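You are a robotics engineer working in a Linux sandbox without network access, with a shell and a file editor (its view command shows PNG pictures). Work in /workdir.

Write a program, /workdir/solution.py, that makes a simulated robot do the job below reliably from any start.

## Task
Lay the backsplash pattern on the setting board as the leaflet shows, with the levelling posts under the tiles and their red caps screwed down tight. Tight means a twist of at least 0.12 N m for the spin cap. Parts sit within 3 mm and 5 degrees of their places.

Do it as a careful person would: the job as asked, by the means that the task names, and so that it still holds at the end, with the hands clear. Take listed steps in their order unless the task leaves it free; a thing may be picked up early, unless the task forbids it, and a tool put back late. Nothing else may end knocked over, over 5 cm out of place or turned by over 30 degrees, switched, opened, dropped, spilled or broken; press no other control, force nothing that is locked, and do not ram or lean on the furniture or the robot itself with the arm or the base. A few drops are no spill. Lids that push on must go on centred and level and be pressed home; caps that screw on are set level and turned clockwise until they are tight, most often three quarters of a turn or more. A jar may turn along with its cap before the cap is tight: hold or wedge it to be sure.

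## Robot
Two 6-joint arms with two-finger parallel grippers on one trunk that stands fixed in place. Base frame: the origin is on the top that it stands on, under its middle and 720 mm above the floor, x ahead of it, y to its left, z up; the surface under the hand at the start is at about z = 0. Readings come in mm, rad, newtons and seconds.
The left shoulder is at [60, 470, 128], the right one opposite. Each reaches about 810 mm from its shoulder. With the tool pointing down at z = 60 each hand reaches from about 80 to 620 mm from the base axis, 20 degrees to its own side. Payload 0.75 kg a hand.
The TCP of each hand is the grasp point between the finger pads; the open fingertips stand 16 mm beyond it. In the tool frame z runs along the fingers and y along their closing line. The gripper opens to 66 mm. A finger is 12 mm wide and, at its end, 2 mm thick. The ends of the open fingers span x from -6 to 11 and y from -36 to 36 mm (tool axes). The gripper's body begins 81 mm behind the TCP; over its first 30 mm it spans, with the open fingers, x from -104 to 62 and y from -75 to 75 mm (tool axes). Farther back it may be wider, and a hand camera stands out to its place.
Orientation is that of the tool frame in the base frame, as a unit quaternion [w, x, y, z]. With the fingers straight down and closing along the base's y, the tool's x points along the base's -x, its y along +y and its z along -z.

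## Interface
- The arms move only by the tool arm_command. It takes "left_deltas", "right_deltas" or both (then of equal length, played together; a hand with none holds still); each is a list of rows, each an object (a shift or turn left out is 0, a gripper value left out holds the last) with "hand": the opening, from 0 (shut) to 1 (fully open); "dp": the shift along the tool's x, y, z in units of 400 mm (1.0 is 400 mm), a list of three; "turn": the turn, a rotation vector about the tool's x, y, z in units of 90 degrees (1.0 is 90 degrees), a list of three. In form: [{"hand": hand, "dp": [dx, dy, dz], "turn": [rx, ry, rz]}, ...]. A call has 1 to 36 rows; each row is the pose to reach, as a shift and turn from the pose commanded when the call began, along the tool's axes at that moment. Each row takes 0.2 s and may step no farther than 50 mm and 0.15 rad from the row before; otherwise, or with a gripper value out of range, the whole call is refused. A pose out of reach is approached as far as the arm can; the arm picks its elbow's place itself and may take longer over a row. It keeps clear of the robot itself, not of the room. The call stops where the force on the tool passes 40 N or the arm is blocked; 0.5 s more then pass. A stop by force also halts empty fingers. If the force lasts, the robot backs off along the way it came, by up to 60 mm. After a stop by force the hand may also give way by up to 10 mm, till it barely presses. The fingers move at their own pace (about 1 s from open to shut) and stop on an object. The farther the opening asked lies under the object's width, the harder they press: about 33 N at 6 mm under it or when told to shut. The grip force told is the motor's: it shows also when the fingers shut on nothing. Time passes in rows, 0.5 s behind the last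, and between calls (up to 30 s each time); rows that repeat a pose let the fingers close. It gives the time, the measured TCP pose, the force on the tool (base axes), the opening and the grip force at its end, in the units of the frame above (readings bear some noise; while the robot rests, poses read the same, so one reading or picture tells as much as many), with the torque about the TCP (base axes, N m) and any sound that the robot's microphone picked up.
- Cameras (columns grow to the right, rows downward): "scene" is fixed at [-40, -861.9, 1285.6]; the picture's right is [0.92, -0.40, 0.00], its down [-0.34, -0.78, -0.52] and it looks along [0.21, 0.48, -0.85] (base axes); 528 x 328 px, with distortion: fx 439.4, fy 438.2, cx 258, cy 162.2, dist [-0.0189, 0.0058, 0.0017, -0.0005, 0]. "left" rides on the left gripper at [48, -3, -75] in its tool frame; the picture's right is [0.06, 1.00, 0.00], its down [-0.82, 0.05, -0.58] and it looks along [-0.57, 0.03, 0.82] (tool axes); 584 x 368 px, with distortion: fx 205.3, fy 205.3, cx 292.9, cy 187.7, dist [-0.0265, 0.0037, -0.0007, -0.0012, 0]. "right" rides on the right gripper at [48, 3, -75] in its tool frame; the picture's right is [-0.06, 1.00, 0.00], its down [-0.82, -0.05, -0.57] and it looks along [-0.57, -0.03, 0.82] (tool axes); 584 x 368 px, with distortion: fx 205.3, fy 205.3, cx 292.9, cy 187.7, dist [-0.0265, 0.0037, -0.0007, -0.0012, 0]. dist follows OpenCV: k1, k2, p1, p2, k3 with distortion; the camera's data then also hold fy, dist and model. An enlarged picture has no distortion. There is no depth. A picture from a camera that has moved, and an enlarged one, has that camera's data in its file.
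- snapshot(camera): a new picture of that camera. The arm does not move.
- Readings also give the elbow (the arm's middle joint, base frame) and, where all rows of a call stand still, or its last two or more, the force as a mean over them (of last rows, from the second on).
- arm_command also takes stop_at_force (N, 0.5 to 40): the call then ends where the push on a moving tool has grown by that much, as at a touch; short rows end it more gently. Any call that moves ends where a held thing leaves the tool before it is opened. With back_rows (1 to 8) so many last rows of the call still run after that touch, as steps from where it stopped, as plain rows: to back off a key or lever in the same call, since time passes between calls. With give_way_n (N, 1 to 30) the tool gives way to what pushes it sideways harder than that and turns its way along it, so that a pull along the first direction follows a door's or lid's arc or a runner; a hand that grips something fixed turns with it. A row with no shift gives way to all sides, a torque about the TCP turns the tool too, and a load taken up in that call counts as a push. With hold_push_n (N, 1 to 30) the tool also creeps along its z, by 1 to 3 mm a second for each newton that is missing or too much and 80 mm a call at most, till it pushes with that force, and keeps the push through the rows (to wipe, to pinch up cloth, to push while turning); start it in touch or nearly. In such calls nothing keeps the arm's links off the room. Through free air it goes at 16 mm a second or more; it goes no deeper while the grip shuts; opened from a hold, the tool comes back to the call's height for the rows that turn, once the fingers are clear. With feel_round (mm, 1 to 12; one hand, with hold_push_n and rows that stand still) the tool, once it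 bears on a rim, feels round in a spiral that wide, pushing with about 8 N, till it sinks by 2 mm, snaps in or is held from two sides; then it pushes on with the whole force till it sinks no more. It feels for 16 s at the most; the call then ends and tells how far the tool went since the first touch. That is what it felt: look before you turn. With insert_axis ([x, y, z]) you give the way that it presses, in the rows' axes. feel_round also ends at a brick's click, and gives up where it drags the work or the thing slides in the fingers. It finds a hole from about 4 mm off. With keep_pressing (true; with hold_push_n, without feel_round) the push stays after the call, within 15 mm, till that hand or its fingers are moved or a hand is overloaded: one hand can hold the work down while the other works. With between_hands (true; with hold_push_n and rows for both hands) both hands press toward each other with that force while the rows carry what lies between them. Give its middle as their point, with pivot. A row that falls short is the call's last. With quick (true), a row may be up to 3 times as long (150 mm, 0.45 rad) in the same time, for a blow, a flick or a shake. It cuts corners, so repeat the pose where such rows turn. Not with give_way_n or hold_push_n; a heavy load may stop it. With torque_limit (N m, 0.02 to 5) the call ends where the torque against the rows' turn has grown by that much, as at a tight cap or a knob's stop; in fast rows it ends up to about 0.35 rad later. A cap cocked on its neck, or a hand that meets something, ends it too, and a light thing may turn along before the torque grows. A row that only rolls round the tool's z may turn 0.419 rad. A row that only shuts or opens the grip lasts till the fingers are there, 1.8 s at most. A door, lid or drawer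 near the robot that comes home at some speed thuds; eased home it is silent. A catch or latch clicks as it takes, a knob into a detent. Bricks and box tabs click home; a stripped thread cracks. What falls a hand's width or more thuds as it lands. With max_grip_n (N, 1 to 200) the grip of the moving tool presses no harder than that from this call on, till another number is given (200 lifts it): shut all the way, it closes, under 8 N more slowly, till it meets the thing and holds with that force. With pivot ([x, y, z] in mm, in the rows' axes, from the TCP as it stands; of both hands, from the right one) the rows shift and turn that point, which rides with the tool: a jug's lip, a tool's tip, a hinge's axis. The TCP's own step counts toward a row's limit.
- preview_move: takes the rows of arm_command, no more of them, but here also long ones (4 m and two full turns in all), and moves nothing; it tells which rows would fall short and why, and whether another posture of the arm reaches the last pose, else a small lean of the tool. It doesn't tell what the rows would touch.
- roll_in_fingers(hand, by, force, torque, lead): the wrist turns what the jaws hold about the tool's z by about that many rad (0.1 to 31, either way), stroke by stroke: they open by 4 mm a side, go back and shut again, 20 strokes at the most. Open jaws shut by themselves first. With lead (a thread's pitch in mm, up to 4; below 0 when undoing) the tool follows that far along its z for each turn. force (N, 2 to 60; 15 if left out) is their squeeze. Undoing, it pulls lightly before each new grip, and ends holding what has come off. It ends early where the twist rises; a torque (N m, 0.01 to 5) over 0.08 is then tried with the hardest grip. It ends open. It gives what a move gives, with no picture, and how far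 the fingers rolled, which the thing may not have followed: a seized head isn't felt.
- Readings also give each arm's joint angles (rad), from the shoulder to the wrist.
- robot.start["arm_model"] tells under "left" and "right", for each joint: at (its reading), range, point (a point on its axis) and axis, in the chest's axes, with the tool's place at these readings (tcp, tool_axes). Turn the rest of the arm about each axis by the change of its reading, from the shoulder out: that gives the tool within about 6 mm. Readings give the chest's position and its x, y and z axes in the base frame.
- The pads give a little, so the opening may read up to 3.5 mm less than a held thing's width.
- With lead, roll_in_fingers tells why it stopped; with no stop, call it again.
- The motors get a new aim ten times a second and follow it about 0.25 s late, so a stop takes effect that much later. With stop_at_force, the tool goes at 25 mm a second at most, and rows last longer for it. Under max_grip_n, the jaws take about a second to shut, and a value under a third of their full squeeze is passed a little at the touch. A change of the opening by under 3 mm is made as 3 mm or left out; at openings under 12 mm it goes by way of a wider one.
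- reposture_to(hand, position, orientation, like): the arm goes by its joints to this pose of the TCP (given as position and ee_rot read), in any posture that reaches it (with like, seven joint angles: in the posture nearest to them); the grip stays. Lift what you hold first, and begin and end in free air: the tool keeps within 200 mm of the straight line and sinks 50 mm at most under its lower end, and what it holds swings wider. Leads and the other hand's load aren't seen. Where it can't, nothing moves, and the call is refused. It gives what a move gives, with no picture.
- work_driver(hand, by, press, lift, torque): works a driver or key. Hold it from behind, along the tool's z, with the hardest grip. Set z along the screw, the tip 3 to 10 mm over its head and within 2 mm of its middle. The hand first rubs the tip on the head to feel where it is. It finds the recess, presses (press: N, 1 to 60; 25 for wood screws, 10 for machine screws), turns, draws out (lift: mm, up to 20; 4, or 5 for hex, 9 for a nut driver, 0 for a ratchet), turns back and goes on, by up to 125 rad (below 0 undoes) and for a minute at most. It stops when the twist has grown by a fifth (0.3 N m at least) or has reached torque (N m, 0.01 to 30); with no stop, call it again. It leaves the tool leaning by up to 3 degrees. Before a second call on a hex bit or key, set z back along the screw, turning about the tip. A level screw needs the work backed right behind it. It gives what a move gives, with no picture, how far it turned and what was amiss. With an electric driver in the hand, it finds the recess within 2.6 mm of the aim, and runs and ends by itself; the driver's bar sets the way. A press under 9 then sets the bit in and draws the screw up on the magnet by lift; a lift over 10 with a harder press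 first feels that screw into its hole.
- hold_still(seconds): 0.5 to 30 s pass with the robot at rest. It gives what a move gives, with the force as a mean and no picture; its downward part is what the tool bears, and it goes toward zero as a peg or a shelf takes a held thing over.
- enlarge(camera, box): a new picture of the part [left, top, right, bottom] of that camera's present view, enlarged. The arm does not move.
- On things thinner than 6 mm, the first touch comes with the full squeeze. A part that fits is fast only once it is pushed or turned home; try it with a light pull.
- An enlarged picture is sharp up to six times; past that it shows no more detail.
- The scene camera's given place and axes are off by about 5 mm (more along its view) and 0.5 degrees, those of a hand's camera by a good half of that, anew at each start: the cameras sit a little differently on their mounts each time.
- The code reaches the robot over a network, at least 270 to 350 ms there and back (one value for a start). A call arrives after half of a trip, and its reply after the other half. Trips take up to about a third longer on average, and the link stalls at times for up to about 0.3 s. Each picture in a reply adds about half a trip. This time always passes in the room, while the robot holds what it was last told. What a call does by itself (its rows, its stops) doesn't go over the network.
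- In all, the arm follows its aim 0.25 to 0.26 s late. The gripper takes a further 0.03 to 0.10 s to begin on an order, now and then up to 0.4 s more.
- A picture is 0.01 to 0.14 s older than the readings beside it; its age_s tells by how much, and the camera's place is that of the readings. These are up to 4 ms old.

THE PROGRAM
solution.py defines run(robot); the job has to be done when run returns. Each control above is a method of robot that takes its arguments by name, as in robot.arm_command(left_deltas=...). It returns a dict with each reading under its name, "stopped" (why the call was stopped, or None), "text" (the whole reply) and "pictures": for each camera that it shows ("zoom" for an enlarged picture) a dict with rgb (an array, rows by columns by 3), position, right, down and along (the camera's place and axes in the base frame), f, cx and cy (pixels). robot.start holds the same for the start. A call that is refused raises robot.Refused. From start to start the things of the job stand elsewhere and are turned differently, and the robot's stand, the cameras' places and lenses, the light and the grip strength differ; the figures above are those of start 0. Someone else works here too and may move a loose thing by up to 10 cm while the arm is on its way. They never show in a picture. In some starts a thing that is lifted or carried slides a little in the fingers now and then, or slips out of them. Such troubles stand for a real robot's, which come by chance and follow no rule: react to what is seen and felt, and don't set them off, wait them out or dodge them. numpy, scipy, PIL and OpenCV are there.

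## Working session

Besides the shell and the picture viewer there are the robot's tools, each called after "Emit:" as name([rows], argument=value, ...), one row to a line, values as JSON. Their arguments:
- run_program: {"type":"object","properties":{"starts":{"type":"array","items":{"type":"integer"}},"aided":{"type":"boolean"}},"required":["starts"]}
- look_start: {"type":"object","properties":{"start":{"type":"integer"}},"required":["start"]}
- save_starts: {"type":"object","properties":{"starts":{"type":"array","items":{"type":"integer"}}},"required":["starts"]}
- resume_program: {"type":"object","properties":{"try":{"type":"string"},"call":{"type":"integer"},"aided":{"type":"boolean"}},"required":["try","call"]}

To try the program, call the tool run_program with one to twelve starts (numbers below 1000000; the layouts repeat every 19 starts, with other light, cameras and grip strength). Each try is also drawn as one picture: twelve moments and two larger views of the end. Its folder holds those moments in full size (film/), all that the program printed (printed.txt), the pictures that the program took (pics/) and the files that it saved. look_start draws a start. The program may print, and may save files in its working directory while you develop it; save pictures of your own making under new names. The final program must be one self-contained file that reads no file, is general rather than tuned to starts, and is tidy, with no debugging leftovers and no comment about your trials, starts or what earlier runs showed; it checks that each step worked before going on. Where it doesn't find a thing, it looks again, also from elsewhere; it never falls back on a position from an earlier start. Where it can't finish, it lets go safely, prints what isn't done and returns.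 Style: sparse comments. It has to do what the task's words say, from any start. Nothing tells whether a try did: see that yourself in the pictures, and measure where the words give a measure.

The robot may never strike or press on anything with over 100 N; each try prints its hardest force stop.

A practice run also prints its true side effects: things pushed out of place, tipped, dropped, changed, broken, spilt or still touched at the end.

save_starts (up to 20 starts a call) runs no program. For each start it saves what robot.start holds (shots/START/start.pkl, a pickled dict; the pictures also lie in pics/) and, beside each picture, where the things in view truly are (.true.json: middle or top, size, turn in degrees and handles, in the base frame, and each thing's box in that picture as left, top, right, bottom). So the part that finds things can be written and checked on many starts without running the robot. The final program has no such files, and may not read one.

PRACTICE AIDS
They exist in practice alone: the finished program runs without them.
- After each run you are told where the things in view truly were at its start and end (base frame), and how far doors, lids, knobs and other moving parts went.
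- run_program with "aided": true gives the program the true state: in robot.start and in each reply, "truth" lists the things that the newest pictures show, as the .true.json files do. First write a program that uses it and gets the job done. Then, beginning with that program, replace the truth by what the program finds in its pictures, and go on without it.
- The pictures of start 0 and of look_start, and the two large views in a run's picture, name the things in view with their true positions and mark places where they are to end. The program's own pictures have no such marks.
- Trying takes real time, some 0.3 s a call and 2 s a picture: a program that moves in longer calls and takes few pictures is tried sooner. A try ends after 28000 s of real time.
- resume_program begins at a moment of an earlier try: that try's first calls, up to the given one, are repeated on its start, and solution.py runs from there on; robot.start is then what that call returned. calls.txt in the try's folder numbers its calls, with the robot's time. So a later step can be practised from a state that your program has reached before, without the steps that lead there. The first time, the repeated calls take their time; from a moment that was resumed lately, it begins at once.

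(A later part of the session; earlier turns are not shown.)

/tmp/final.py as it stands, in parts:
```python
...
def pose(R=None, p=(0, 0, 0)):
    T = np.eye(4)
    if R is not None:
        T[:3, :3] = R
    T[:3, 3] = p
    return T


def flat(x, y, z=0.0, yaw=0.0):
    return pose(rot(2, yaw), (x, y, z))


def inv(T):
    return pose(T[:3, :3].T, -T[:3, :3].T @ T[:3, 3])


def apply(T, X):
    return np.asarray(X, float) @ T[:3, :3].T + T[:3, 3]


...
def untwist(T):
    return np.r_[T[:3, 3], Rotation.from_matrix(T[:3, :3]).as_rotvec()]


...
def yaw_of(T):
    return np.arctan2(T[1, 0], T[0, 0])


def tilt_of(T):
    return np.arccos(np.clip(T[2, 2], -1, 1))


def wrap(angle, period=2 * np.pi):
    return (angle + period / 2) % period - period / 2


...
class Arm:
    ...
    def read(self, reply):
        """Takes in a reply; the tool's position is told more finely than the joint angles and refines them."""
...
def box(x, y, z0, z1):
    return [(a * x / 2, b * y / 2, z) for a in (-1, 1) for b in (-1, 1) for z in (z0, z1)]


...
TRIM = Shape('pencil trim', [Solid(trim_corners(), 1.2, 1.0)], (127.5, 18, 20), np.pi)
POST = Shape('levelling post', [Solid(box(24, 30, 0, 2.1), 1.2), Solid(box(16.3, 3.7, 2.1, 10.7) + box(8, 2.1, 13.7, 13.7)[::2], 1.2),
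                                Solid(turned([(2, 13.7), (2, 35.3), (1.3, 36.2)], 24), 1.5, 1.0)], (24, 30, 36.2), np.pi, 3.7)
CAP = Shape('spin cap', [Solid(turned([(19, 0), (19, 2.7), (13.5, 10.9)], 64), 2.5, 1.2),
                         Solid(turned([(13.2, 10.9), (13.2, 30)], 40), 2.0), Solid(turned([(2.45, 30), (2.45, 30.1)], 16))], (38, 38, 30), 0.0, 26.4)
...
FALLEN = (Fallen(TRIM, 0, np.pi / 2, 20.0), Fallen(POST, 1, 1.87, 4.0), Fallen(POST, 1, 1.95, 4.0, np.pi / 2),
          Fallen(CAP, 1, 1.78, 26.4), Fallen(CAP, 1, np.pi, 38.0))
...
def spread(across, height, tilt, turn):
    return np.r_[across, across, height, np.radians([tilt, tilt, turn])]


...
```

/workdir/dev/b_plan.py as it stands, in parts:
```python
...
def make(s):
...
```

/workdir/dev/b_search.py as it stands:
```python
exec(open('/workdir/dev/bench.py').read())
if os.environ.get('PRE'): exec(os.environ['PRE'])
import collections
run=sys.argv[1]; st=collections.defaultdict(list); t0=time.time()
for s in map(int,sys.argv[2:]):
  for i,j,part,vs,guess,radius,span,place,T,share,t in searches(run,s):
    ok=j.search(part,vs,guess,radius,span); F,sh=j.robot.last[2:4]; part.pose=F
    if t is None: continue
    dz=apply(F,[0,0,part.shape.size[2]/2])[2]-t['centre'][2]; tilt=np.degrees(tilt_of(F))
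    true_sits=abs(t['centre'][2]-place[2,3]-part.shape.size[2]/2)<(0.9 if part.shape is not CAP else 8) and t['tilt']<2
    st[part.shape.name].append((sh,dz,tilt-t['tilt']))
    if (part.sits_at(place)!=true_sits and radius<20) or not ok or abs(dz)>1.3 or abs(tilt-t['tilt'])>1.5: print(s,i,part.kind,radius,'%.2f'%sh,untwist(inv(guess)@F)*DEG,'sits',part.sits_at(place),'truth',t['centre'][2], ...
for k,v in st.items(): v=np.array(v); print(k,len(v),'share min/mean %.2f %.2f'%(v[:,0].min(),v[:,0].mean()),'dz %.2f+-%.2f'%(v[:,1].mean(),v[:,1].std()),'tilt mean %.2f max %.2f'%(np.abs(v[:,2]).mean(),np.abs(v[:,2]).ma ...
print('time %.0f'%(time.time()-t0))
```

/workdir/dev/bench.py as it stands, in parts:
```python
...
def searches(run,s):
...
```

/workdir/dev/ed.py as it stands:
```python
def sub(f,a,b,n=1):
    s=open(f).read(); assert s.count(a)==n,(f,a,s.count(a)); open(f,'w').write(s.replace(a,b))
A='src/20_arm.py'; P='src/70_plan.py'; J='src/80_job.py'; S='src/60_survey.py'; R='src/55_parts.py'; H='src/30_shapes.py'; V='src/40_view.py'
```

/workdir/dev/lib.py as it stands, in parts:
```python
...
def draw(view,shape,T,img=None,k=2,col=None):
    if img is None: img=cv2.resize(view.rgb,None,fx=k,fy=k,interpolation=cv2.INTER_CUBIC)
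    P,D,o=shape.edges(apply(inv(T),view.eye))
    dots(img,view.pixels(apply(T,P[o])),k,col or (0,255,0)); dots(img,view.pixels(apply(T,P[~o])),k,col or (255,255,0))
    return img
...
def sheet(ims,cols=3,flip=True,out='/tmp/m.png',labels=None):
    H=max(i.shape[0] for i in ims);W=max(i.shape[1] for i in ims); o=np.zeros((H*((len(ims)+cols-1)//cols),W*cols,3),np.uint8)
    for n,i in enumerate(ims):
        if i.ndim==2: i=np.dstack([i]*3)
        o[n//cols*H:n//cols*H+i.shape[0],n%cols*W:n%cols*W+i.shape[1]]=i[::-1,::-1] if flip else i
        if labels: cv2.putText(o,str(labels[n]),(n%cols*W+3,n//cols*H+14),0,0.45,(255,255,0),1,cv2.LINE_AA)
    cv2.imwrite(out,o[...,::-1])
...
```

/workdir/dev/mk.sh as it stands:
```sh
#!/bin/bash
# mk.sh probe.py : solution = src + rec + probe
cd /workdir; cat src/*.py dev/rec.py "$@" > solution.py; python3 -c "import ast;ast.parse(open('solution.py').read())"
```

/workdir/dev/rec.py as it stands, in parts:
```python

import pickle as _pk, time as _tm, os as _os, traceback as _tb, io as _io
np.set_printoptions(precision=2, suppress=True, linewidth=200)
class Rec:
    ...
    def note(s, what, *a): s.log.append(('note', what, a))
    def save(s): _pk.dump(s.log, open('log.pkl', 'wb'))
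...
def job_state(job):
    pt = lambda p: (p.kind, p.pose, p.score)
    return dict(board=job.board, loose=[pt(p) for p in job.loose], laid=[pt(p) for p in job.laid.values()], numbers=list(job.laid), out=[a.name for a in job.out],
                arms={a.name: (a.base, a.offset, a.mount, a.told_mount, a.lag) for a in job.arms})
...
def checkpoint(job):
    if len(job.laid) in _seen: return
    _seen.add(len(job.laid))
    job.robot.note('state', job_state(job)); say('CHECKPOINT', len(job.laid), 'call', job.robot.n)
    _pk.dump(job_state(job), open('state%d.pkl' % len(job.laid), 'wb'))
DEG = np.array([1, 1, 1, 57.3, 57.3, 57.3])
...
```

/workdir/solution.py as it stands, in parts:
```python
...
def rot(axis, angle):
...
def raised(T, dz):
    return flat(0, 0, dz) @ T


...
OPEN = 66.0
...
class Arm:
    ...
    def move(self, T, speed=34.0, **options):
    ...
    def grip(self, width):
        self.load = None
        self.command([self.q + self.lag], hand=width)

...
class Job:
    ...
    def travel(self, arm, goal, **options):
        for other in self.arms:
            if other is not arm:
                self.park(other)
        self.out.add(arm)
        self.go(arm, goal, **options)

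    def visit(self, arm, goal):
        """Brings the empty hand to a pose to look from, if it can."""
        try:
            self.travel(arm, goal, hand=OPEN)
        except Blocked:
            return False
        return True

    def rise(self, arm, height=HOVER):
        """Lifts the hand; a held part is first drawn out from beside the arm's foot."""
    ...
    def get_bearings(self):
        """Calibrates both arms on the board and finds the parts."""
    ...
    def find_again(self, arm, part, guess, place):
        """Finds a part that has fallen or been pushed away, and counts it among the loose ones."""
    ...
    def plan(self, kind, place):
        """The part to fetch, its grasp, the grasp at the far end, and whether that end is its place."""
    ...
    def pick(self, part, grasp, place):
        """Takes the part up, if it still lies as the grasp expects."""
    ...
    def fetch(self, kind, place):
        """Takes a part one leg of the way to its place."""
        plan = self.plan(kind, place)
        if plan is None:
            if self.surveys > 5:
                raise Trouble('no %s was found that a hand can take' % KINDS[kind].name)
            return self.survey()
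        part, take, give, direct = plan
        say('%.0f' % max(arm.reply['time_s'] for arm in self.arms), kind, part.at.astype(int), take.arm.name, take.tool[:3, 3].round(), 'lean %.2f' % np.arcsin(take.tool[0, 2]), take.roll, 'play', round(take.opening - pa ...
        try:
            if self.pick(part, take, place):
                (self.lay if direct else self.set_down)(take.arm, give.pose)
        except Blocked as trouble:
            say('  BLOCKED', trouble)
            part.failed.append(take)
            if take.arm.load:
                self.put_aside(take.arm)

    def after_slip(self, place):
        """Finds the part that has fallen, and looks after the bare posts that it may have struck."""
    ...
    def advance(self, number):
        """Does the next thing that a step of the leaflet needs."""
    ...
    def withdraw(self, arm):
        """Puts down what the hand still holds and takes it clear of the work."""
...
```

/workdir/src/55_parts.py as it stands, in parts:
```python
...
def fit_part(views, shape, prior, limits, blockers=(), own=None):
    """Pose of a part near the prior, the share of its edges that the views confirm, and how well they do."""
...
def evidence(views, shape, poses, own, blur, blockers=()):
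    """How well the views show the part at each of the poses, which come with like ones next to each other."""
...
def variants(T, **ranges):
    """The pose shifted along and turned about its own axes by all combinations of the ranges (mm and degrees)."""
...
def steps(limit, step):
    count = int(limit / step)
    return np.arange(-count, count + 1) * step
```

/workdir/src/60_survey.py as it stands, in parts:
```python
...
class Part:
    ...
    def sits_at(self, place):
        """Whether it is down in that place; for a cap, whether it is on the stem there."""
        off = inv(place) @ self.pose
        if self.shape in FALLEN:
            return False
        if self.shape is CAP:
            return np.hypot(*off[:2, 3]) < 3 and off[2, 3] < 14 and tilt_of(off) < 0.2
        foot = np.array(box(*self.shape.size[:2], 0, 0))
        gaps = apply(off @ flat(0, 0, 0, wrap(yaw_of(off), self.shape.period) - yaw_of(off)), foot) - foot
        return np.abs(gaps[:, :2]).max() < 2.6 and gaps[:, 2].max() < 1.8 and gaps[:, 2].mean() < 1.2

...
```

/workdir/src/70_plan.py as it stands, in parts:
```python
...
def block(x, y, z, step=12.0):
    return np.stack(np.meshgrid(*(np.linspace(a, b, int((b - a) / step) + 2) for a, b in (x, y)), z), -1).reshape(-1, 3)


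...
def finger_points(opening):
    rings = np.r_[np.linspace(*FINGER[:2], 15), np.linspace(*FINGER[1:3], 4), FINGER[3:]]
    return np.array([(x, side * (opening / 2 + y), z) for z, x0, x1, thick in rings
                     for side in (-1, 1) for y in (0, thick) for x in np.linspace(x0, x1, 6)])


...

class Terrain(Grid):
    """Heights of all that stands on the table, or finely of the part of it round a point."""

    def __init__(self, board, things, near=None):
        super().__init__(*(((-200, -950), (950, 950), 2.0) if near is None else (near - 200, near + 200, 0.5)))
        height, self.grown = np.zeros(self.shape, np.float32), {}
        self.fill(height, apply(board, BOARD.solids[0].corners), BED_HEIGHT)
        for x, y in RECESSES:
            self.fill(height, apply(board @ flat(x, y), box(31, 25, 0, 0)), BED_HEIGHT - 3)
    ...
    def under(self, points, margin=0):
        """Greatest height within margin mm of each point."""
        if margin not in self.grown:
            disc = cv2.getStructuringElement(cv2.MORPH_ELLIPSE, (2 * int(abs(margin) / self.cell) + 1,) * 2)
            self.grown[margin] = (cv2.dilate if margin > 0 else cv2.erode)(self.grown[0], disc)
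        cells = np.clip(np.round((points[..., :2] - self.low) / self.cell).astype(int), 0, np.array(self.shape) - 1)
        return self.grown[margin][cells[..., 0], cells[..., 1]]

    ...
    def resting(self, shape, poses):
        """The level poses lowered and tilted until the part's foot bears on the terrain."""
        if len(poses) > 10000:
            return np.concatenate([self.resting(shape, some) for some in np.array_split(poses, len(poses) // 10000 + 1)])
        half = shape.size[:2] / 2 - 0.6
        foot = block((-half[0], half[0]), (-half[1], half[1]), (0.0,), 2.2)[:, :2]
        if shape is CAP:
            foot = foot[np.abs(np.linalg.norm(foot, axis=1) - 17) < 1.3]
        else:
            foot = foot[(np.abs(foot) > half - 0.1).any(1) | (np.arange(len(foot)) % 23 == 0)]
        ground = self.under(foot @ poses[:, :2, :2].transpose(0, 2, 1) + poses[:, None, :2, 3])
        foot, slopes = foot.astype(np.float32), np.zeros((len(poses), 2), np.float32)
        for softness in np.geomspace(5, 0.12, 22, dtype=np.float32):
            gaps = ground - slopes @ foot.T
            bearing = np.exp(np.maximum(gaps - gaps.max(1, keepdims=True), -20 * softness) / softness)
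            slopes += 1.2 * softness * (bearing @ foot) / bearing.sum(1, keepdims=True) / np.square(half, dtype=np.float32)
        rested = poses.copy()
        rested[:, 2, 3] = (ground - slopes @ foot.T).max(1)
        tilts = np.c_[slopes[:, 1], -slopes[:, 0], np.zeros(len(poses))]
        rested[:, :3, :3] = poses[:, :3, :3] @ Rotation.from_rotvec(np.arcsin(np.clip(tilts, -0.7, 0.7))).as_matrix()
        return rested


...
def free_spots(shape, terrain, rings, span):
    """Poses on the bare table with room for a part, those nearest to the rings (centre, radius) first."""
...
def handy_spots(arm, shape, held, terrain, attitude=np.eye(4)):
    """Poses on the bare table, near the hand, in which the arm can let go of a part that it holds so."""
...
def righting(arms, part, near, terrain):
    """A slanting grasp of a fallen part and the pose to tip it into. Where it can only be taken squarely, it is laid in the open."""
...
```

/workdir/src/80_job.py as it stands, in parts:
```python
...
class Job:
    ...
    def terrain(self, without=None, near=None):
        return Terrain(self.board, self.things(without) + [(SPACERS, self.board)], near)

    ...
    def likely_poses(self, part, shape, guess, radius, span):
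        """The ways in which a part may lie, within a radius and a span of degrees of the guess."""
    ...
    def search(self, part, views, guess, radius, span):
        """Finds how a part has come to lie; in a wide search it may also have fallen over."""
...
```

```bash
cd /workdir && cat > /tmp/right.py <<'EOF'
__name__='x'
exec(open('/workdir/dev/b_plan.py').read())
j=make(0)
rng=np.random.default_rng(0)
for shape in FALLEN:
    kind={TRIM:'trim',POST:'post',CAP:'cap'}[shape.upright]
    for where in ('table','board'):
      for k in range(3):
        ter=j.terrain()
        if where=='table':
            T=next(islice(free_spots(shape,ter,[(np.array([rng.uniform(200,450),rng.uniform(-350,350),0]),0)],2*np.pi),int(rng.integers(20)),None))
        else:
            T=j.board@flat(rng.uniform(-50,50),rng.uniform(-80,80),0,rng.uniform(0,6.28)); T=j.terrain(None,T[:2,3]).resting(shape,T[None])[0]
        p=Part(kind,T); p.shape=shape; j.loose.append(p)
        t=time.time(); r=righting(j.arms,p,j.terrain(p,p.at),j.terrain(p)); j.loose.remove(p)
        if r is None: print(shape.name,where,T[:3,3],'NONE'); continue
        _,take,spot,_=r
        a=take.pose@take.tool; b=spot@take.tool
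        print(shape.name,where,T[:3,3].round(),'yaw %.0f'%np.degrees(yaw_of(T)),take.arm.name,'tool tilt take %.0f give %.0f'%(180-np.degrees(tilt_of(a)),180-np.degrees(tilt_of(b))),'part tilt at release %.0f'%np.degrees(tilt_of(spot@shape.lie)),'tips take z %.1f give z %.1f'%(apply(a,finger_points(take.opening))[:,2].min()-T[2,3],apply(b,finger_points(shape.width))[:,2].min()),'open %.1f'%take.opening,'%.1fs'%(time.time()-t))
EOF
python3 /tmp/right.py
```

```text
fallen pencil trim table [ 326. -288.    0.] yaw 15 right tool tilt take 15 give 50 part tilt at release 25 tips take z 0.6 give z 1.7 open 38.6 0.2s
fallen pencil trim table [206. 216.   0.] yaw 0 left tool tilt take 15 give 50 part tilt at release 25 tips take z 0.6 give z 1.7 open 38.6 0.2s
fallen pencil trim table [410. 144.   0.] yaw -45 left tool tilt take 15 give 50 part tilt at release 25 tips take z 1.4 give z 1.7 open 32.6 0.2s
fallen pencil trim board [350. -29.  26.] yaw -66 right tool tilt take 16 give 50 part tilt at release 25 tips take z 0.3 give z 1.7 open 38.6 0.2s
fallen pencil trim board [296. -41.  26.] yaw 12 right tool tilt take 15 give 50 part tilt at release 25 tips take z 0.5 give z 1.7 open 38.6 0.2s
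fallen pencil trim board [ 369. -150.   26.] yaw -49 right tool tilt take 16 give 50 part tilt at release 25 tips take z 0.2 give z 1.7 open 38.6 0.2s
fallen levelling post table [ 206. -144.    0.] yaw -60 right tool tilt take 17 give 48 part tilt at release 42 tips take z 1.2 give z 18.1 open 18.0 0.2s
fallen levelling post table [ 302. -336.    0.] yaw 0 right tool tilt take 26 give 40 part tilt at release 42 tips take z 0.8 give z 18.9 open 18.0 0.2s
fallen levelling post table [326.  84.   0.] yaw 105 left tool tilt take 26 give 40 part tilt at release 42 tips take z 0.8 give z 18.9 open 18.0 0.2s
fallen levelling post board [ 357. -117.   26.] yaw -1 right tool tilt take 34 give 31 part tilt at release 42 tips take z 0.4 give z 19.8 open 18.0 0.2s
fallen levelling post board [393. -69.  26.] yaw -126 right tool tilt take 26 give 40 part tilt at release 42 tips take z 0.8 give z 18.9 open 18.0 0.2s
fallen levelling post board [ 364. -116.   26.] yaw 49 right tool tilt take 27 give 40 part tilt at release 42 tips take z 0.5 give z 18.9 open 18.0 0.2s
fallen levelling post table [434.  84.   0.] yaw 90 left tool tilt take 34 give 31 part tilt at release 46 tips take z 0.5 give z 21.2 open 18.0 0.2s
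fallen levelling post table [350. 300.   0.] yaw 0 left tool tilt take 34 give 31 part tilt at release 46 tips take z 0.5 give z 21.2 open 18.0 0.2s
fallen levelling post table [482. -84.   0.] yaw 90 right tool tilt take 0 give 0 part tilt at release 112 tips take z 2.0 give z 2.0 open 18.0 0.2s
fallen levelling post board [328. -83.  24.] yaw 122 right tool tilt take 32 give 31 part tilt at release 46 tips take z 0.2 give z 21.2 open 18.0 0.2s
fallen levelling post board [334. -36.  24.] yaw 82 left tool tilt take 29 give 31 part tilt at release 46 tips take z 1.3 give z 21.2 open 18.0 0.2s
fallen levelling post board [ 358. -165.   23.] yaw -60 right tool tilt take 30 give 31 part tilt at release 46 tips take z -0.1 give z 21.2 open 18.0 0.2s
fallen spin cap table [ 482. -240.    0.] yaw -90 right tool tilt take 26 give 40 part tilt at release 37 tips take z 6.8 give z 22.3 open 40.4 0.2s
fallen spin cap table [ 386. -348.    0.] yaw 60 right tool tilt take 26 give 40 part tilt at release 37 tips take z 6.8 give z 22.3 open 40.4 0.2s
fallen spin cap table [206. -36.   0.] yaw -90 right tool tilt take 26 give 40 part tilt at release 37 tips take z 6.8 give z 22.3 open 40.4 0.2s
fallen spin cap board [ 375. -141.   24.] yaw 19 right tool tilt take 34 give 31 part tilt at release 37 tips take z 4.4 give z 23.2 open 40.4 0.2s
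fallen spin cap board [ 336. -147.   24.] yaw 33 right tool tilt take 33 give 31 part tilt at release 37 tips take z 5.1 give z 23.2 open 40.4 0.2s
fallen spin cap board [ 354. -131.   26.] yaw -118 right tool tilt take 30 give 40 part tilt at release 37 tips take z 5.6 give z 22.3 open 40.4 0.2s
fallen spin cap table [254. 312.   0.] yaw 0 left tool tilt take 34 give 31 part tilt at release 115 tips take z 18.5 give z 18.1 open 52.0 0.2s
fallen spin cap table [206.  36.   0.] yaw -90 right tool tilt take 34 give 31 part tilt at release 115 tips take z 18.5 give z 18.0 open 46.0 0.2s
fallen spin cap table [494. -72.   0.] NONE
fallen spin cap board [ 345. -110.   25.] yaw -137 right tool tilt take 35 give 31 part tilt at release 115 tips take z 15.9 give z 18.0 open 52.0 0.2s
fallen spin cap board [395. -26.  24.] yaw 166 left tool tilt take 39 give 31 part tilt at release 115 tips take z 17.6 give z 18.0 open 52.0 0.2s
fallen spin cap board [371. -99.  24.] yaw -169 right tool tilt take 28 give 31 part tilt at release 115 tips take z 18.5 give z 18.0 open 52.0 0.2s
```

```bash
cd /workdir && (timeout 550 python3 dev/b_search.py 017 1 3 4 5 6 7 > /tmp/s1.txt 2>&1; cat /tmp/s1.txt)
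```

```text
1 104 trim 9 0.80 [  0.26   4.98   2.9   -0.33 -23.49 177.4 ] sits False truth 34.0 17
1 243 trim 55 0.82 [  -4.04   10.18    0.2    -0.16   -2.01 -175.19] sits False truth 9.0 90
1 262 trim 55 0.98 [-2.98 31.51  0.11 -0.1   0.42 -4.29] sits False truth 9.0 90
3 113 trim 9 0.88 [   0.25   -4.74    2.61   -0.37  -23.59 -176.91] sits False truth 34.0 13
3 271 trim 55 0.74 [-0.51  3.98  2.92 13.    0.16 -0.42] sits False truth 34.0 15
4 147 trim 9 0.87 [-4.21 -0.18  2.51  4.29  2.04  0.6 ] sits False truth 34.0 2
4 178 trim 9 0.88 [ -2.65  -4.23   2.98 -14.85   0.74   1.63] sits False truth 36.0 13
4 211 trim 9 0.84 [ -2.22  -3.4    2.56 -14.76   1.65   0.96] sits False truth 34.0 2
6 180 trim 9 0.77 [-0.15  2.15  2.71  5.37 -0.42 -1.26] sits False truth 34.0 16
pencil trim 40 share min/mean 0.74 0.89 dz 0.27+-0.35 tilt mean 1.16 max 12.85
fallen pencil trim 2 share min/mean 0.82 0.90 dz 0.05+-0.04 tilt mean 89.13 max 89.57
time 54
```

```bash
cd /workdir && (timeout 560 python3 dev/b_search.py 016 11 37 12 > /tmp/s1.txt 2>&1 & timeout 560 python3 dev/b_search.py 017 8 9 10 11 21 37 > /tmp/s2.txt 2>&1; wait; cat /tmp/s1.txt /tmp/s2.txt)
```

```text
11 312 trim 9 0.63 [-2.8   0.31  2.01  0.26  2.39 -0.51] sits False truth 34.0 2
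11 880 cap 9 0.20 [ 3.33  4.57 -0.26 -0.04  0.07 -0.  ] sits False truth 49.0 102
11 888 cap 55 0.19 [ 22.28   4.75 -21.21  -0.23  -0.4    0.  ] sits False truth 49.0 102
11 896 cap 90 0.31 [ 15.57  10.26 -21.22  -0.27   0.25  -0.  ] sits False truth 49.0 102
37 266 trim 9 0.87 [ -0.83  -2.54   1.26 -14.95  -0.57  -0.33] sits False truth 32.0 0
37 674 cap 9 0.75 [ 0.42 -0.29  3.6   0.12  0.31  0.  ] sits True truth 54.0 0
12 910 cap 9 0.83 [ 0.63 -0.62  1.55 -0.06  1.12  0.  ] sits True truth 52.0 2
12 927 cap 9 0.92 [ 0.41  0.4   3.17 -1.02  1.22  0.  ] sits True truth 52.0 2
levelling post 9 share min/mean 0.73 0.86 dz 0.40+-0.42 tilt mean 0.37 max 0.60
pencil trim 7 share min/mean 0.63 0.83 dz 0.20+-0.35 tilt mean 2.49 max 14.96
long tile 19 share min/mean 0.79 0.91 dz -0.02+-0.25 tilt mean 0.21 max 0.68
square tile 9 share min/mean 0.63 0.82 dz -0.11+-0.24 tilt mean 0.32 max 0.65
spin cap 13 share min/mean 0.19 0.72 dz -0.39+-0.50 tilt mean 23.68 max 101.91
time 80
8 144 trim 9 0.78 [-2.   -1.33 -0.26 -0.11 -0.29  0.77] sits True truth 34.0 2
8 173 trim 9 0.68 [ -0.81   5.04   2.62   0.27 -23.22 178.23] sits False truth 34.0 16
9 313 trim 9 0.85 [  -0.58    4.34    2.76   -1.04   23.55 -177.14] sits False truth 34.0 17
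10 166 trim 9 0.85 [  0.07   4.51   2.72  -0.66 -23.97 177.26] sits False truth 34.0 17
10 300 trim 9 0.77 [  -0.89   -4.21    1.93   -0.9   -22.01 -175.67] sits False truth 35.0 10
11 107 trim 9 0.77 [  0.52   5.16   2.19  -0.91 -23.43 177.39] sits False truth 34.0 17
11 172 trim 9 0.89 [ -0.17  -6.34   2.51   0.41  22.39 178.46] sits False truth 34.0 17
11 241 trim 9 0.75 [ 0.32 -1.06  1.77  0.26 -0.36 -0.04] sits False truth 34.0 15
21 108 trim 9 0.81 [  0.62  -5.64   2.5  -15.18  -0.28  -0.02] sits False truth 34.0 17
21 181 trim 9 0.81 [  0.77  -6.65   2.58 -14.92  -0.13   0.05] sits False truth 34.0 19
37 201 trim 9 0.54 [-1.11 -1.43  0.22  0.14 -0.91  0.4 ] sits True truth 36.0 14
37 208 trim 55 0.74 [-2.28 -2.96  4.73 -9.13  2.07 -0.17] sits False truth 36.0 14
37 273 trim 9 0.88 [  0.26  -5.75   2.92 -15.26  -0.65   0.34] sits False truth 34.0 17
37 312 trim 9 0.79 [-2.89 -0.28  3.22  2.47  1.57  1.95] sits False truth 35.0 8
pencil trim 47 share min/mean 0.54 0.84 dz 0.01+-0.74 tilt mean 1.63 max 14.56
time 66
```

```bash
cd /workdir && cat > /tmp/gaps.py <<'EOF'
exec(open('/workdir/dev/bench.py').read())
import collections
st=collections.defaultdict(list)
for run,ss in (('016',(11,12,13,16,17,18,2,21,31,35,36,37)),('017',(1,3,4,5,6,7,8,9,10,11,21,37))):
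  for s in ss:
    for i,j,part,vs,guess,radius,span,place,T,share,t in searches(run,s):
        if t is None or radius>20 or part.shape in (CAP,) or share<0.55: continue
        off=inv(place)@T; foot=np.array(box(*part.shape.size[:2],0,0))
        gaps=apply(off@flat(0,0,0,wrap(yaw_of(off),part.shape.period)-yaw_of(off)),foot)-foot
        true_sits=abs(t['centre'][2]-place[2,3]-part.shape.size[2]/2)<0.9 and t['tilt']<2
        st[part.shape.name,true_sits].append((np.abs(gaps[:,0]).max(),np.abs(gaps[:,1]).max(),gaps[:,2].max(),gaps[:,2].mean()))
for k,v in sorted(st.items()):
    v=np.array(v); print(k,len(v))
    if k[1]: print(np.percentile(v,[50,90,97,100],axis=0).T)
    else: print(v[(v[:,2]<2.5)])
EOF
python3 /tmp/gaps.py; python3 dev/odd.py 016 11 | tail -20
```

```text
('levelling post', np.False_) 1
[]
('levelling post', True) 36
[[0.24 0.78 0.83 1.13]
 [0.24 0.57 0.71 0.88]
 [0.25 0.72 0.95 1.08]
 [0.17 0.59 0.87 0.89]]
('long tile', True) 68
[[0.39 0.76 0.94 1.63]
 [0.48 0.69 0.9  1.14]
 [0.27 0.61 0.74 1.31]
 [0.03 0.37 0.44 0.57]]
('pencil trim', np.False_) 43
[[ 0.54  1.59  1.76  1.06]
 [ 0.1   0.85  1.59  1.44]
 [ 0.41  2.37  1.39  1.28]
 [ 0.5   1.83  1.98  1.71]
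 [ 0.34  1.14  1.53  1.07]
 [ 0.52  1.79  2.35  1.51]
 [ 2.12  2.19  0.09 -0.26]
 [ 0.42  0.79  1.46  0.97]
 [ 0.66  3.56  1.27  1.  ]
 [ 0.33  1.1   2.21  1.77]
 [ 0.59  2.56  2.12  1.39]]
('pencil trim', True) 65
[[0.44 0.73 0.93 1.03]
 [0.54 0.85 1.05 1.23]
 [0.46 1.1  1.39 1.45]
 [0.24 0.47 0.64 0.71]]
('square tile', True) 34
[[ 0.41  0.73  0.91  1.08]
 [ 0.38  0.66  0.78  0.93]
 [ 0.02  0.39  0.55  0.71]
 [-0.19  0.23  0.35  0.41]]
 ~~~~~~~~~~~~~~~^^
 File "solution.py", line 1746, in lay_pattern
 self.advance(number)
 ~~~~~~~~~~~~^^^^^^^^
 File "solution.py", line 1727, in advance
 self.fetch(kind, place)
 ~~~~~~~~~~^^^^^^^^^^^^^
 File "solution.py", line 1696, in fetch
 (self.lay if direct else self.set_down)(take.arm, give.pose)
 ~~~~~~~~~~~~~~~~~~~~~~~~~~~~~~~~~~~~~~~^^^^^^^^^^^^^^^^^^^^^
 File "solution.py", line 1573, in lay
 self.check(arm, part, place)
 ~~~~~~~~~~^^^^^^^^^^^^^^^^^^
 File "solution.py", line 1580, in check
 self.find_again(arm, part, guess, place)
 ~~~~~~~~~~~~~~~^^^^^^^^^^^^^^^^^^^^^^^^^
 File "solution.py", line 1442, in find_again
 raise Trouble('a %s was lost' % part.shape.name)
<run_path>.Trouble: a spin cap was lost
picks 20 end 15 call 742
```

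```bash
cd /workdir && cat > /tmp/cap11.py <<'EOF'
exec(open('/workdir/dev/bench.py').read())
def say(*a): print(*a)
ims=[]
for i,j,part,vs,guess,radius,span,place,T,share,t in searches('016',11):
    if i in (888,896):
        print(i,t,guess[:3,3]); j.search(part,vs,guess,radius,span); F,sh=j.robot.last[2:4]; k=j.robot.last[-1]
        for v in vs: ims.append(cv2.resize(draw(v,FALLEN[k] if k>=0 else CAP,F,k=1),None,fx=.9,fy=.9))
sheet(ims,3)
EOF
python3 /tmp/cap11.py
```

```text
888 {'name': 'spin cap', 'centre': [310.0, -86.0, 49.0], 'size': [38.0, 38.0, 30.0], 'yaw': -38.0, 'tilt': 102, 'foot_top_z': [21.0, 76.0]} [ 299.91 -109.61   55.18]
  search 55 3 share 0.19 [ 22.28   4.75 -21.21  -0.23  -0.4    0.  ] z 34.0 spin cap ['0.018/0.19', '0.012/0.19', '0.017/0.18']
896 {'name': 'spin cap', 'centre': [310.0, -86.0, 49.0], 'size': [38.0, 38.0, 30.0], 'yaw': -38.0, 'tilt': 102, 'foot_top_z': [21.0, 76.0]} [ 299.91 -109.61   55.18]
  search 90 3 share 0.31 [ 15.57  10.26 -21.22  -0.27   0.25  -0.  ] z 34.0 fallen spin cap ['0.021/0.18', '0.010/0.21', '0.034/0.31']
```

View /tmp/m.png

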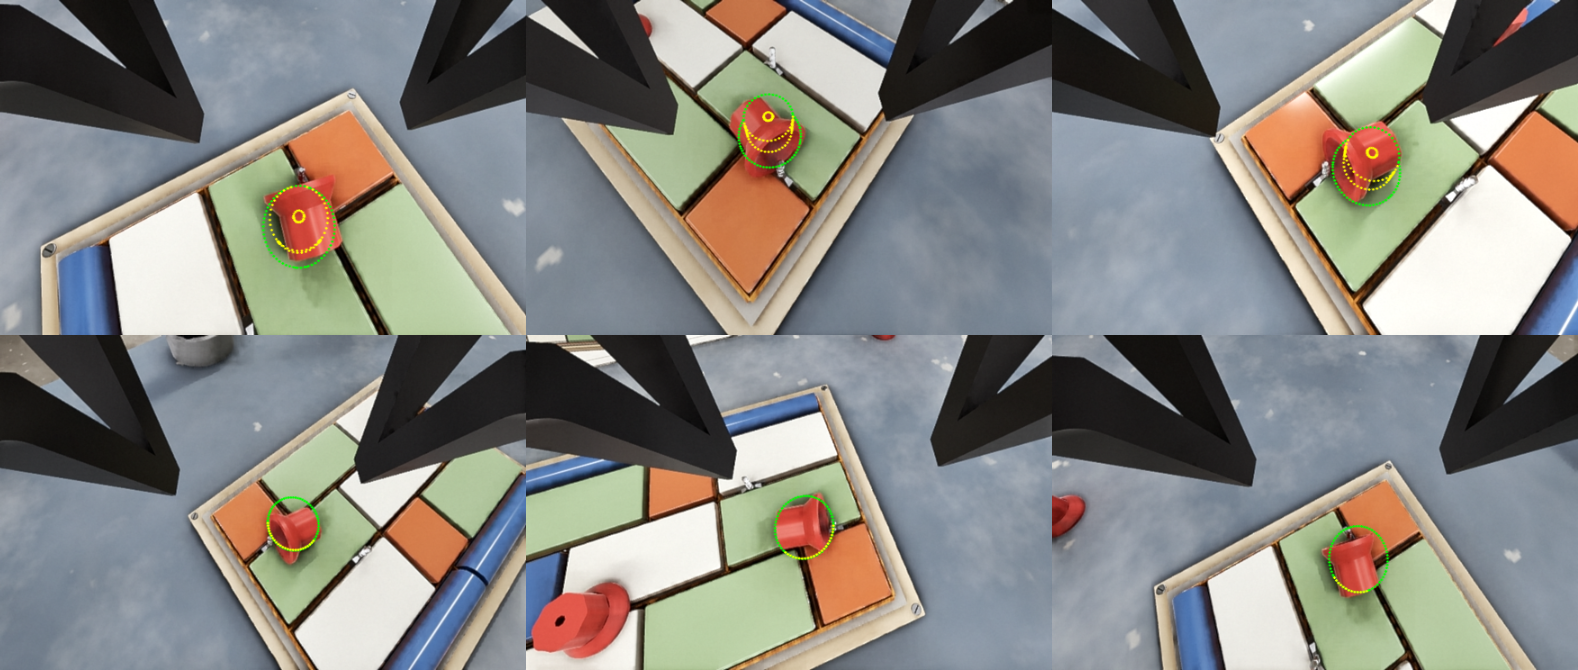

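```bash
cd /workdir && cat > /tmp/cap11.py <<'EOF'
exec(open('/workdir/dev/bench.py').read())
def say(*a): print(*a)
ims=[]
sh=FALLEN[3]; print(sh.size, sh.lie)
for i,j,part,vs,guess,radius,span,place,T,share,t in searches('016',11):
    if i in (888,896):
        P=variants(flat(310,-86,34),x=steps(8,1.5),y=steps(8,1.5),yaw=steps(180,6))
        e=evidence(vs,sh,P,part.colour,1.0); b=P[e.argmax()]; print(b[:3,3],np.degrees(yaw_of(b)),e.max(),part.colour)
        F,s,q=fit_part(vs,sh,b,spread(1,.8,1.2,1.2),(),part.colour); print(F[:3,3],s,q)
        P=j.likely_poses(part,sh,guess,radius,span); print(len(P)); d=np.linalg.norm(P[:,:2,3]-b[:2,3],axis=1)+np.abs(wrap(np.arctan2(P[:,1,0],P[:,0,0])-yaw_of(b)))*20; print(P[d.argmin()],d.min())
        for v in vs: ims.append(cv2.resize(draw(v,sh,F,k=1),None,fx=.9,fy=.9))
sheet(ims,3)
EOF
python3 /tmp/cap11.py
```

```text
[36.03 38.   37.73] [[ -0.21   0.     0.98 -14.07]
 [  0.     1.     0.     0.  ]
 [ -0.98   0.    -0.21  19.15]
 [  0.     0.     0.     1.  ]]
[305.5 -90.5  34. ] 78.0 0.3529852892376271 [ 4.83  0.91 -0.14]
[307.39 -90.55  33.18] 0.6770334928229665 0.4458496544074135
2025
[[  0.67  -0.71   0.2  305.53]
 [  0.59   0.68   0.45 -90.26]
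 [ -0.46  -0.18   0.87  45.34]
 [  0.     0.     0.     1.  ]] 13.094124359531065
[307.  -90.5  34. ] 78.0 0.3023263813501465 [ 4.83  0.91 -0.14]
[307.68 -90.67  33.44] 0.6836518046709129 0.410352704688001
5329
[[  0.72  -0.7   -0.   307.33]
 [  0.7    0.72  -0.   -88.52]
 [  0.    -0.     1.    33.93]
 [  0.     0.     0.     1.  ]] 13.86159412215047
```

View /tmp/m.png

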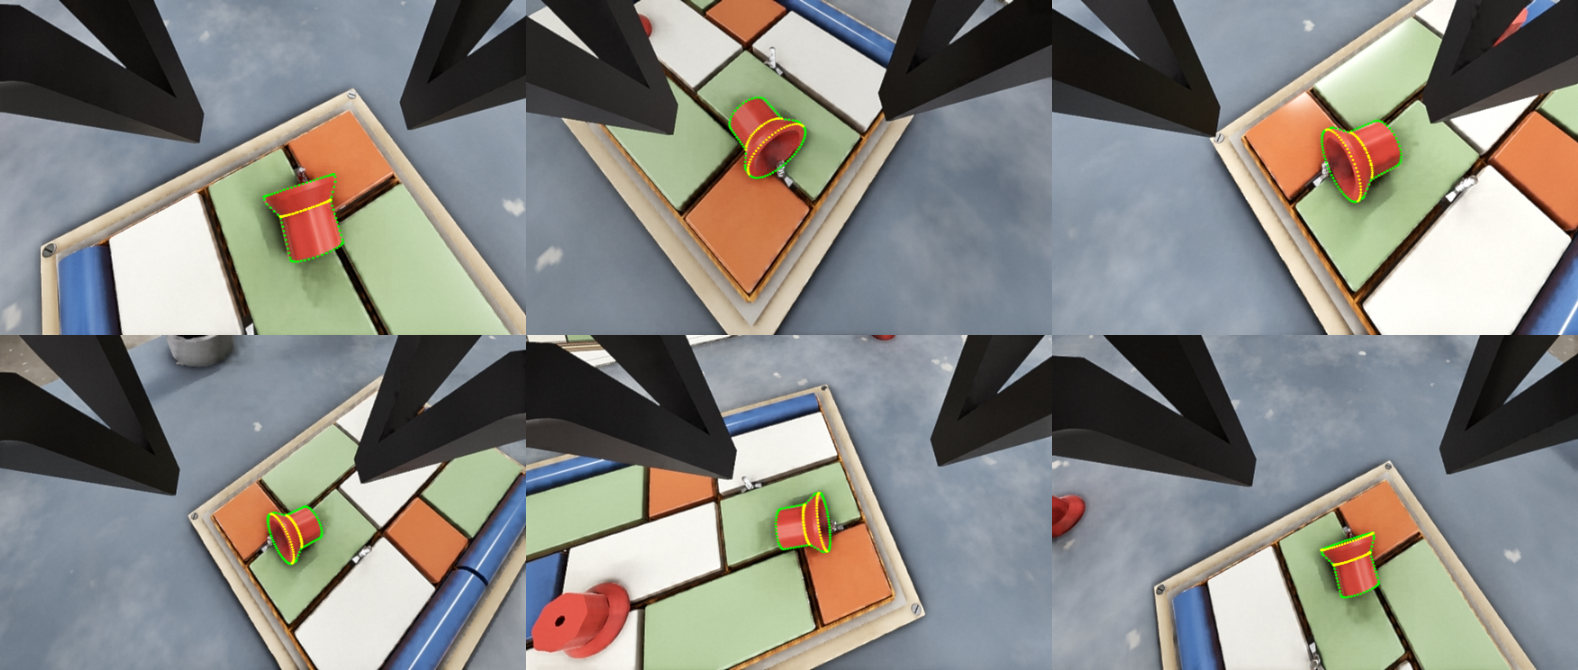

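```bash
cd /workdir && python3 - <<'EOF'
exec(open('dev/ed.py').read())
sub(P,"""        half = shape.size[:2] / 2 - 0.6
        foot = block((-half[0], half[0]), (-half[1], half[1]), (0.0,), 2.2)[:, :2]
        if shape is CAP:
            foot = foot[np.abs(np.linalg.norm(foot, axis=1) - 17) < 1.3]
        else:
            foot = foot[(np.abs(foot) > half - 0.1).any(1) | (np.arange(len(foot)) % 23 == 0)]
        ground = self.under(foot @ poses[:, :2, :2].transpose(0, 2, 1) + poses[:, None, :2, 3])
        foot, slopes = foot.astype(np.float32), np.zeros((len(poses), 2), np.float32)
""","""        half, (foot, clearance) = shape.size[:2] / 2, np.hsplit(bearing_points(shape).astype(np.float32), [2])
        ground = self.under(foot @ poses[:, :2, :2].transpose(0, 2, 1) + poses[:, None, :2, 3]) - clearance.T
        slopes = np.zeros((len(poses), 2), np.float32)
""")
sub(P,"""class Terrain(Grid):""","""def bearing_points(shape):
    if shape in FALLEN:
        points = np.concatenate([solid.points for solid in shape.solids])
        points = points[points[:, 2] < shape.size[2] / 2]
        return points[::len(points) // 120 + 1]
    half = shape.size[:2] / 2 - 0.6
    foot = block((-half[0], half[0]), (-half[1], half[1]), (0.0,), 2.2)
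    if shape is CAP:
        return foot[np.abs(np.linalg.norm(foot, axis=1) - 17) < 1.3]
    return foot[(np.abs(foot[:, :2]) > half - 0.1).any(1) | (np.arange(len(foot)) % 23 == 0)]


class Terrain(Grid):""")
sub(S,"np.abs(gaps[:, :2]).max() < 2.6 and","np.abs(gaps[:, :2]).max() < 2.0 and")
EOF
cat > /tmp/cap11.py <<'EOF'
exec(open('/workdir/dev/bench.py').read())
def say(*a): print(*a)
for sh in FALLEN:
    T=Terrain(flat(2000,0),[],np.zeros(2)).resting(sh,flat(0,0)[None])[0]; print(sh.name,len(bearing_points(sh)),untwist(T)*DEG)
for i,j,part,vs,guess,radius,span,place,T,share,t in searches('016',11):
    if i in (888,896):
        t0=time.time(); j.search(part,vs,guess,radius,90); print(time.time()-t0)
for i,j,part,vs,guess,radius,span,place,T,share,t in searches('017',1):
    if radius>20:
        t0=time.time(); j.search(part,vs,guess,radius,span); print(time.time()-t0)
EOF
python3 /tmp/cap11.py
```

```text
fallen pencil trim 95 [0.   0.   0.04 2.06 0.   0.  ]
fallen levelling post 101 [ 0.    0.   -0.15  0.41  0.18  0.  ]
fallen levelling post 106 [ 0.    0.   -0.16 -0.78  0.08  0.  ]
fallen spin cap 101 [ 0.    0.   -0.06  1.33  0.23  0.  ]
fallen spin cap 102 [ 0.    0.    0.02 -0.56 -0.08  0.  ]
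  search 55 3 share 0.69 [ 18.78   8.06 -22.    -0.85  -0.63  33.78] z 33.2 fallen spin cap ['0.019/0.18', '0.222/0.69', '0.025/0.24']
12.789085388183594
  search 90 3 share 0.66 [ 18.86   7.9  -21.87  -0.79  -0.47  34.08] z 33.3 fallen spin cap ['0.021/0.18', '0.174/0.66', '0.040/0.32']
27.118553638458252
  search 55 3 share 0.83 [  -4.02   10.03    0.19   -0.1    -3.8  -175.15] z 0.2 fallen pencil trim ['0.234/0.71', '0.338/0.83']
5.407426834106445
  search 55 3 share 0.98 [-2.97 31.84  0.12  1.77  0.33 -4.28] z 0.1 fallen pencil trim ['0.163/0.59', '0.329/0.98']
5.4516472816467285
```

```bash
cd /workdir && cat > dev/p12.py <<'EOF'
# sabotage: topple a post, a trim and a cap, and let the job right them
import random
def _topple(job, rng, kind, number):
    place = job.place(number)
    for _ in range(5):
        part, take, goal, direct = job.plan(kind, place)
        arm = take.arm
        try:
            if not job.pick(part, take): continue
            shape = part.shape
            for n in range(60):
                if shape is TRIM: att = pose(rot(0, rng.choice([-1, 1]) * 1.0)); h = 14
                elif shape is POST: att = pose(rot(rng.choice([0, 1]), rng.choice([-1, 1]) * 1.15)); h = rng.choice([40, 50])
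                else: att = pose(rot(1, rng.choice([-1, 1]) * rng.choice([1.1, 1.2]))); h = rng.choice([24, 34])
                spots = list(islice(handy_spots(arm, shape, part.held, job.terrain(), raised(att, h)), 0, 200, 20))
                if spots: break
            spot = rng.choice(spots)
            say('TOPPLE', kind, spot[:3, 3], np.degrees(tilt_of(spot)))
            job.travel(arm, raised(spot, 40) @ inv(part.held), speed=26)
            arm.move(spot @ inv(part.held), 8)
            part.pose = arm.tool @ part.held
            arm.grip(OPEN); arm.move(arm.tool @ flat(0, 0, -25), 5); job.rise(arm)
            job.find_again(arm, part, part.pose)
            return part
        except Slipped: job.after_slip()
def _probe(robot):
    job = Job(robot); job.get_bearings(); checkpoint(job)
    rng = random.Random(int(abs(robot.start['right_position'][0]) * 1000))
    for kind, number in (('post', 0), ('trim', 3), ('cap', 14), ('post', 1)):
        try:
            part = _topple(job, rng, kind, number)
            say('FELL AS', part.shape.name); robot.note('state', job_state(job))
            for n in range(7):
                if not any(p.shape in FALLEN for p in job.loose): break
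                job.advance(number)
            say('RESULT', kind, n, [p.shape.name for p in job.loose if p.shape in FALLEN]); print(kind, n, [p.shape.name for p in job.loose if p.shape in FALLEN])
        except Exception: say(_tb.format_exc()); print(kind, 'error')
    for arm in job.arms: job.withdraw(arm)
def run(robot):
    robot = Rec(robot)
    try: _probe(robot)
    except Exception: say(_tb.format_exc())
    finally: robot.save(); print('real', round(_tm.time() - robot.t0))
EOF
python3 - <<'EOF'
exec(open('dev/ed.py').read())
sub(J,"""        except Blocked as trouble:
            say('  BLOCKED', trouble)
""","""        except Blocked:
            say('  BLOCKED', sys.exc_info()[1])
""")
s=open('dev/rec.py').read()
s=s.replace("import pickle as _pk,","import sys, pickle as _pk,")
s=s.replace("pt = lambda p: (p.kind, p.pose, p.score)","pt = lambda p: (p.kind, p.pose, p.score)")
open('dev/rec.py','w').write(s)
EOF
dev/mk.sh dev/p12.py && python3 dev/lint.py solution.py | head
```

```text
unused local at path 201
unused local angles turned 343
unused local x trim_corners 387
unused local radius trim_corners 387
unused local arc trim_corners 387
unused local here slopes 503
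unused local board errors 730
unused local masks fit_part 771
unused local x rib_solids 859
unused local near find_parts 1017
```

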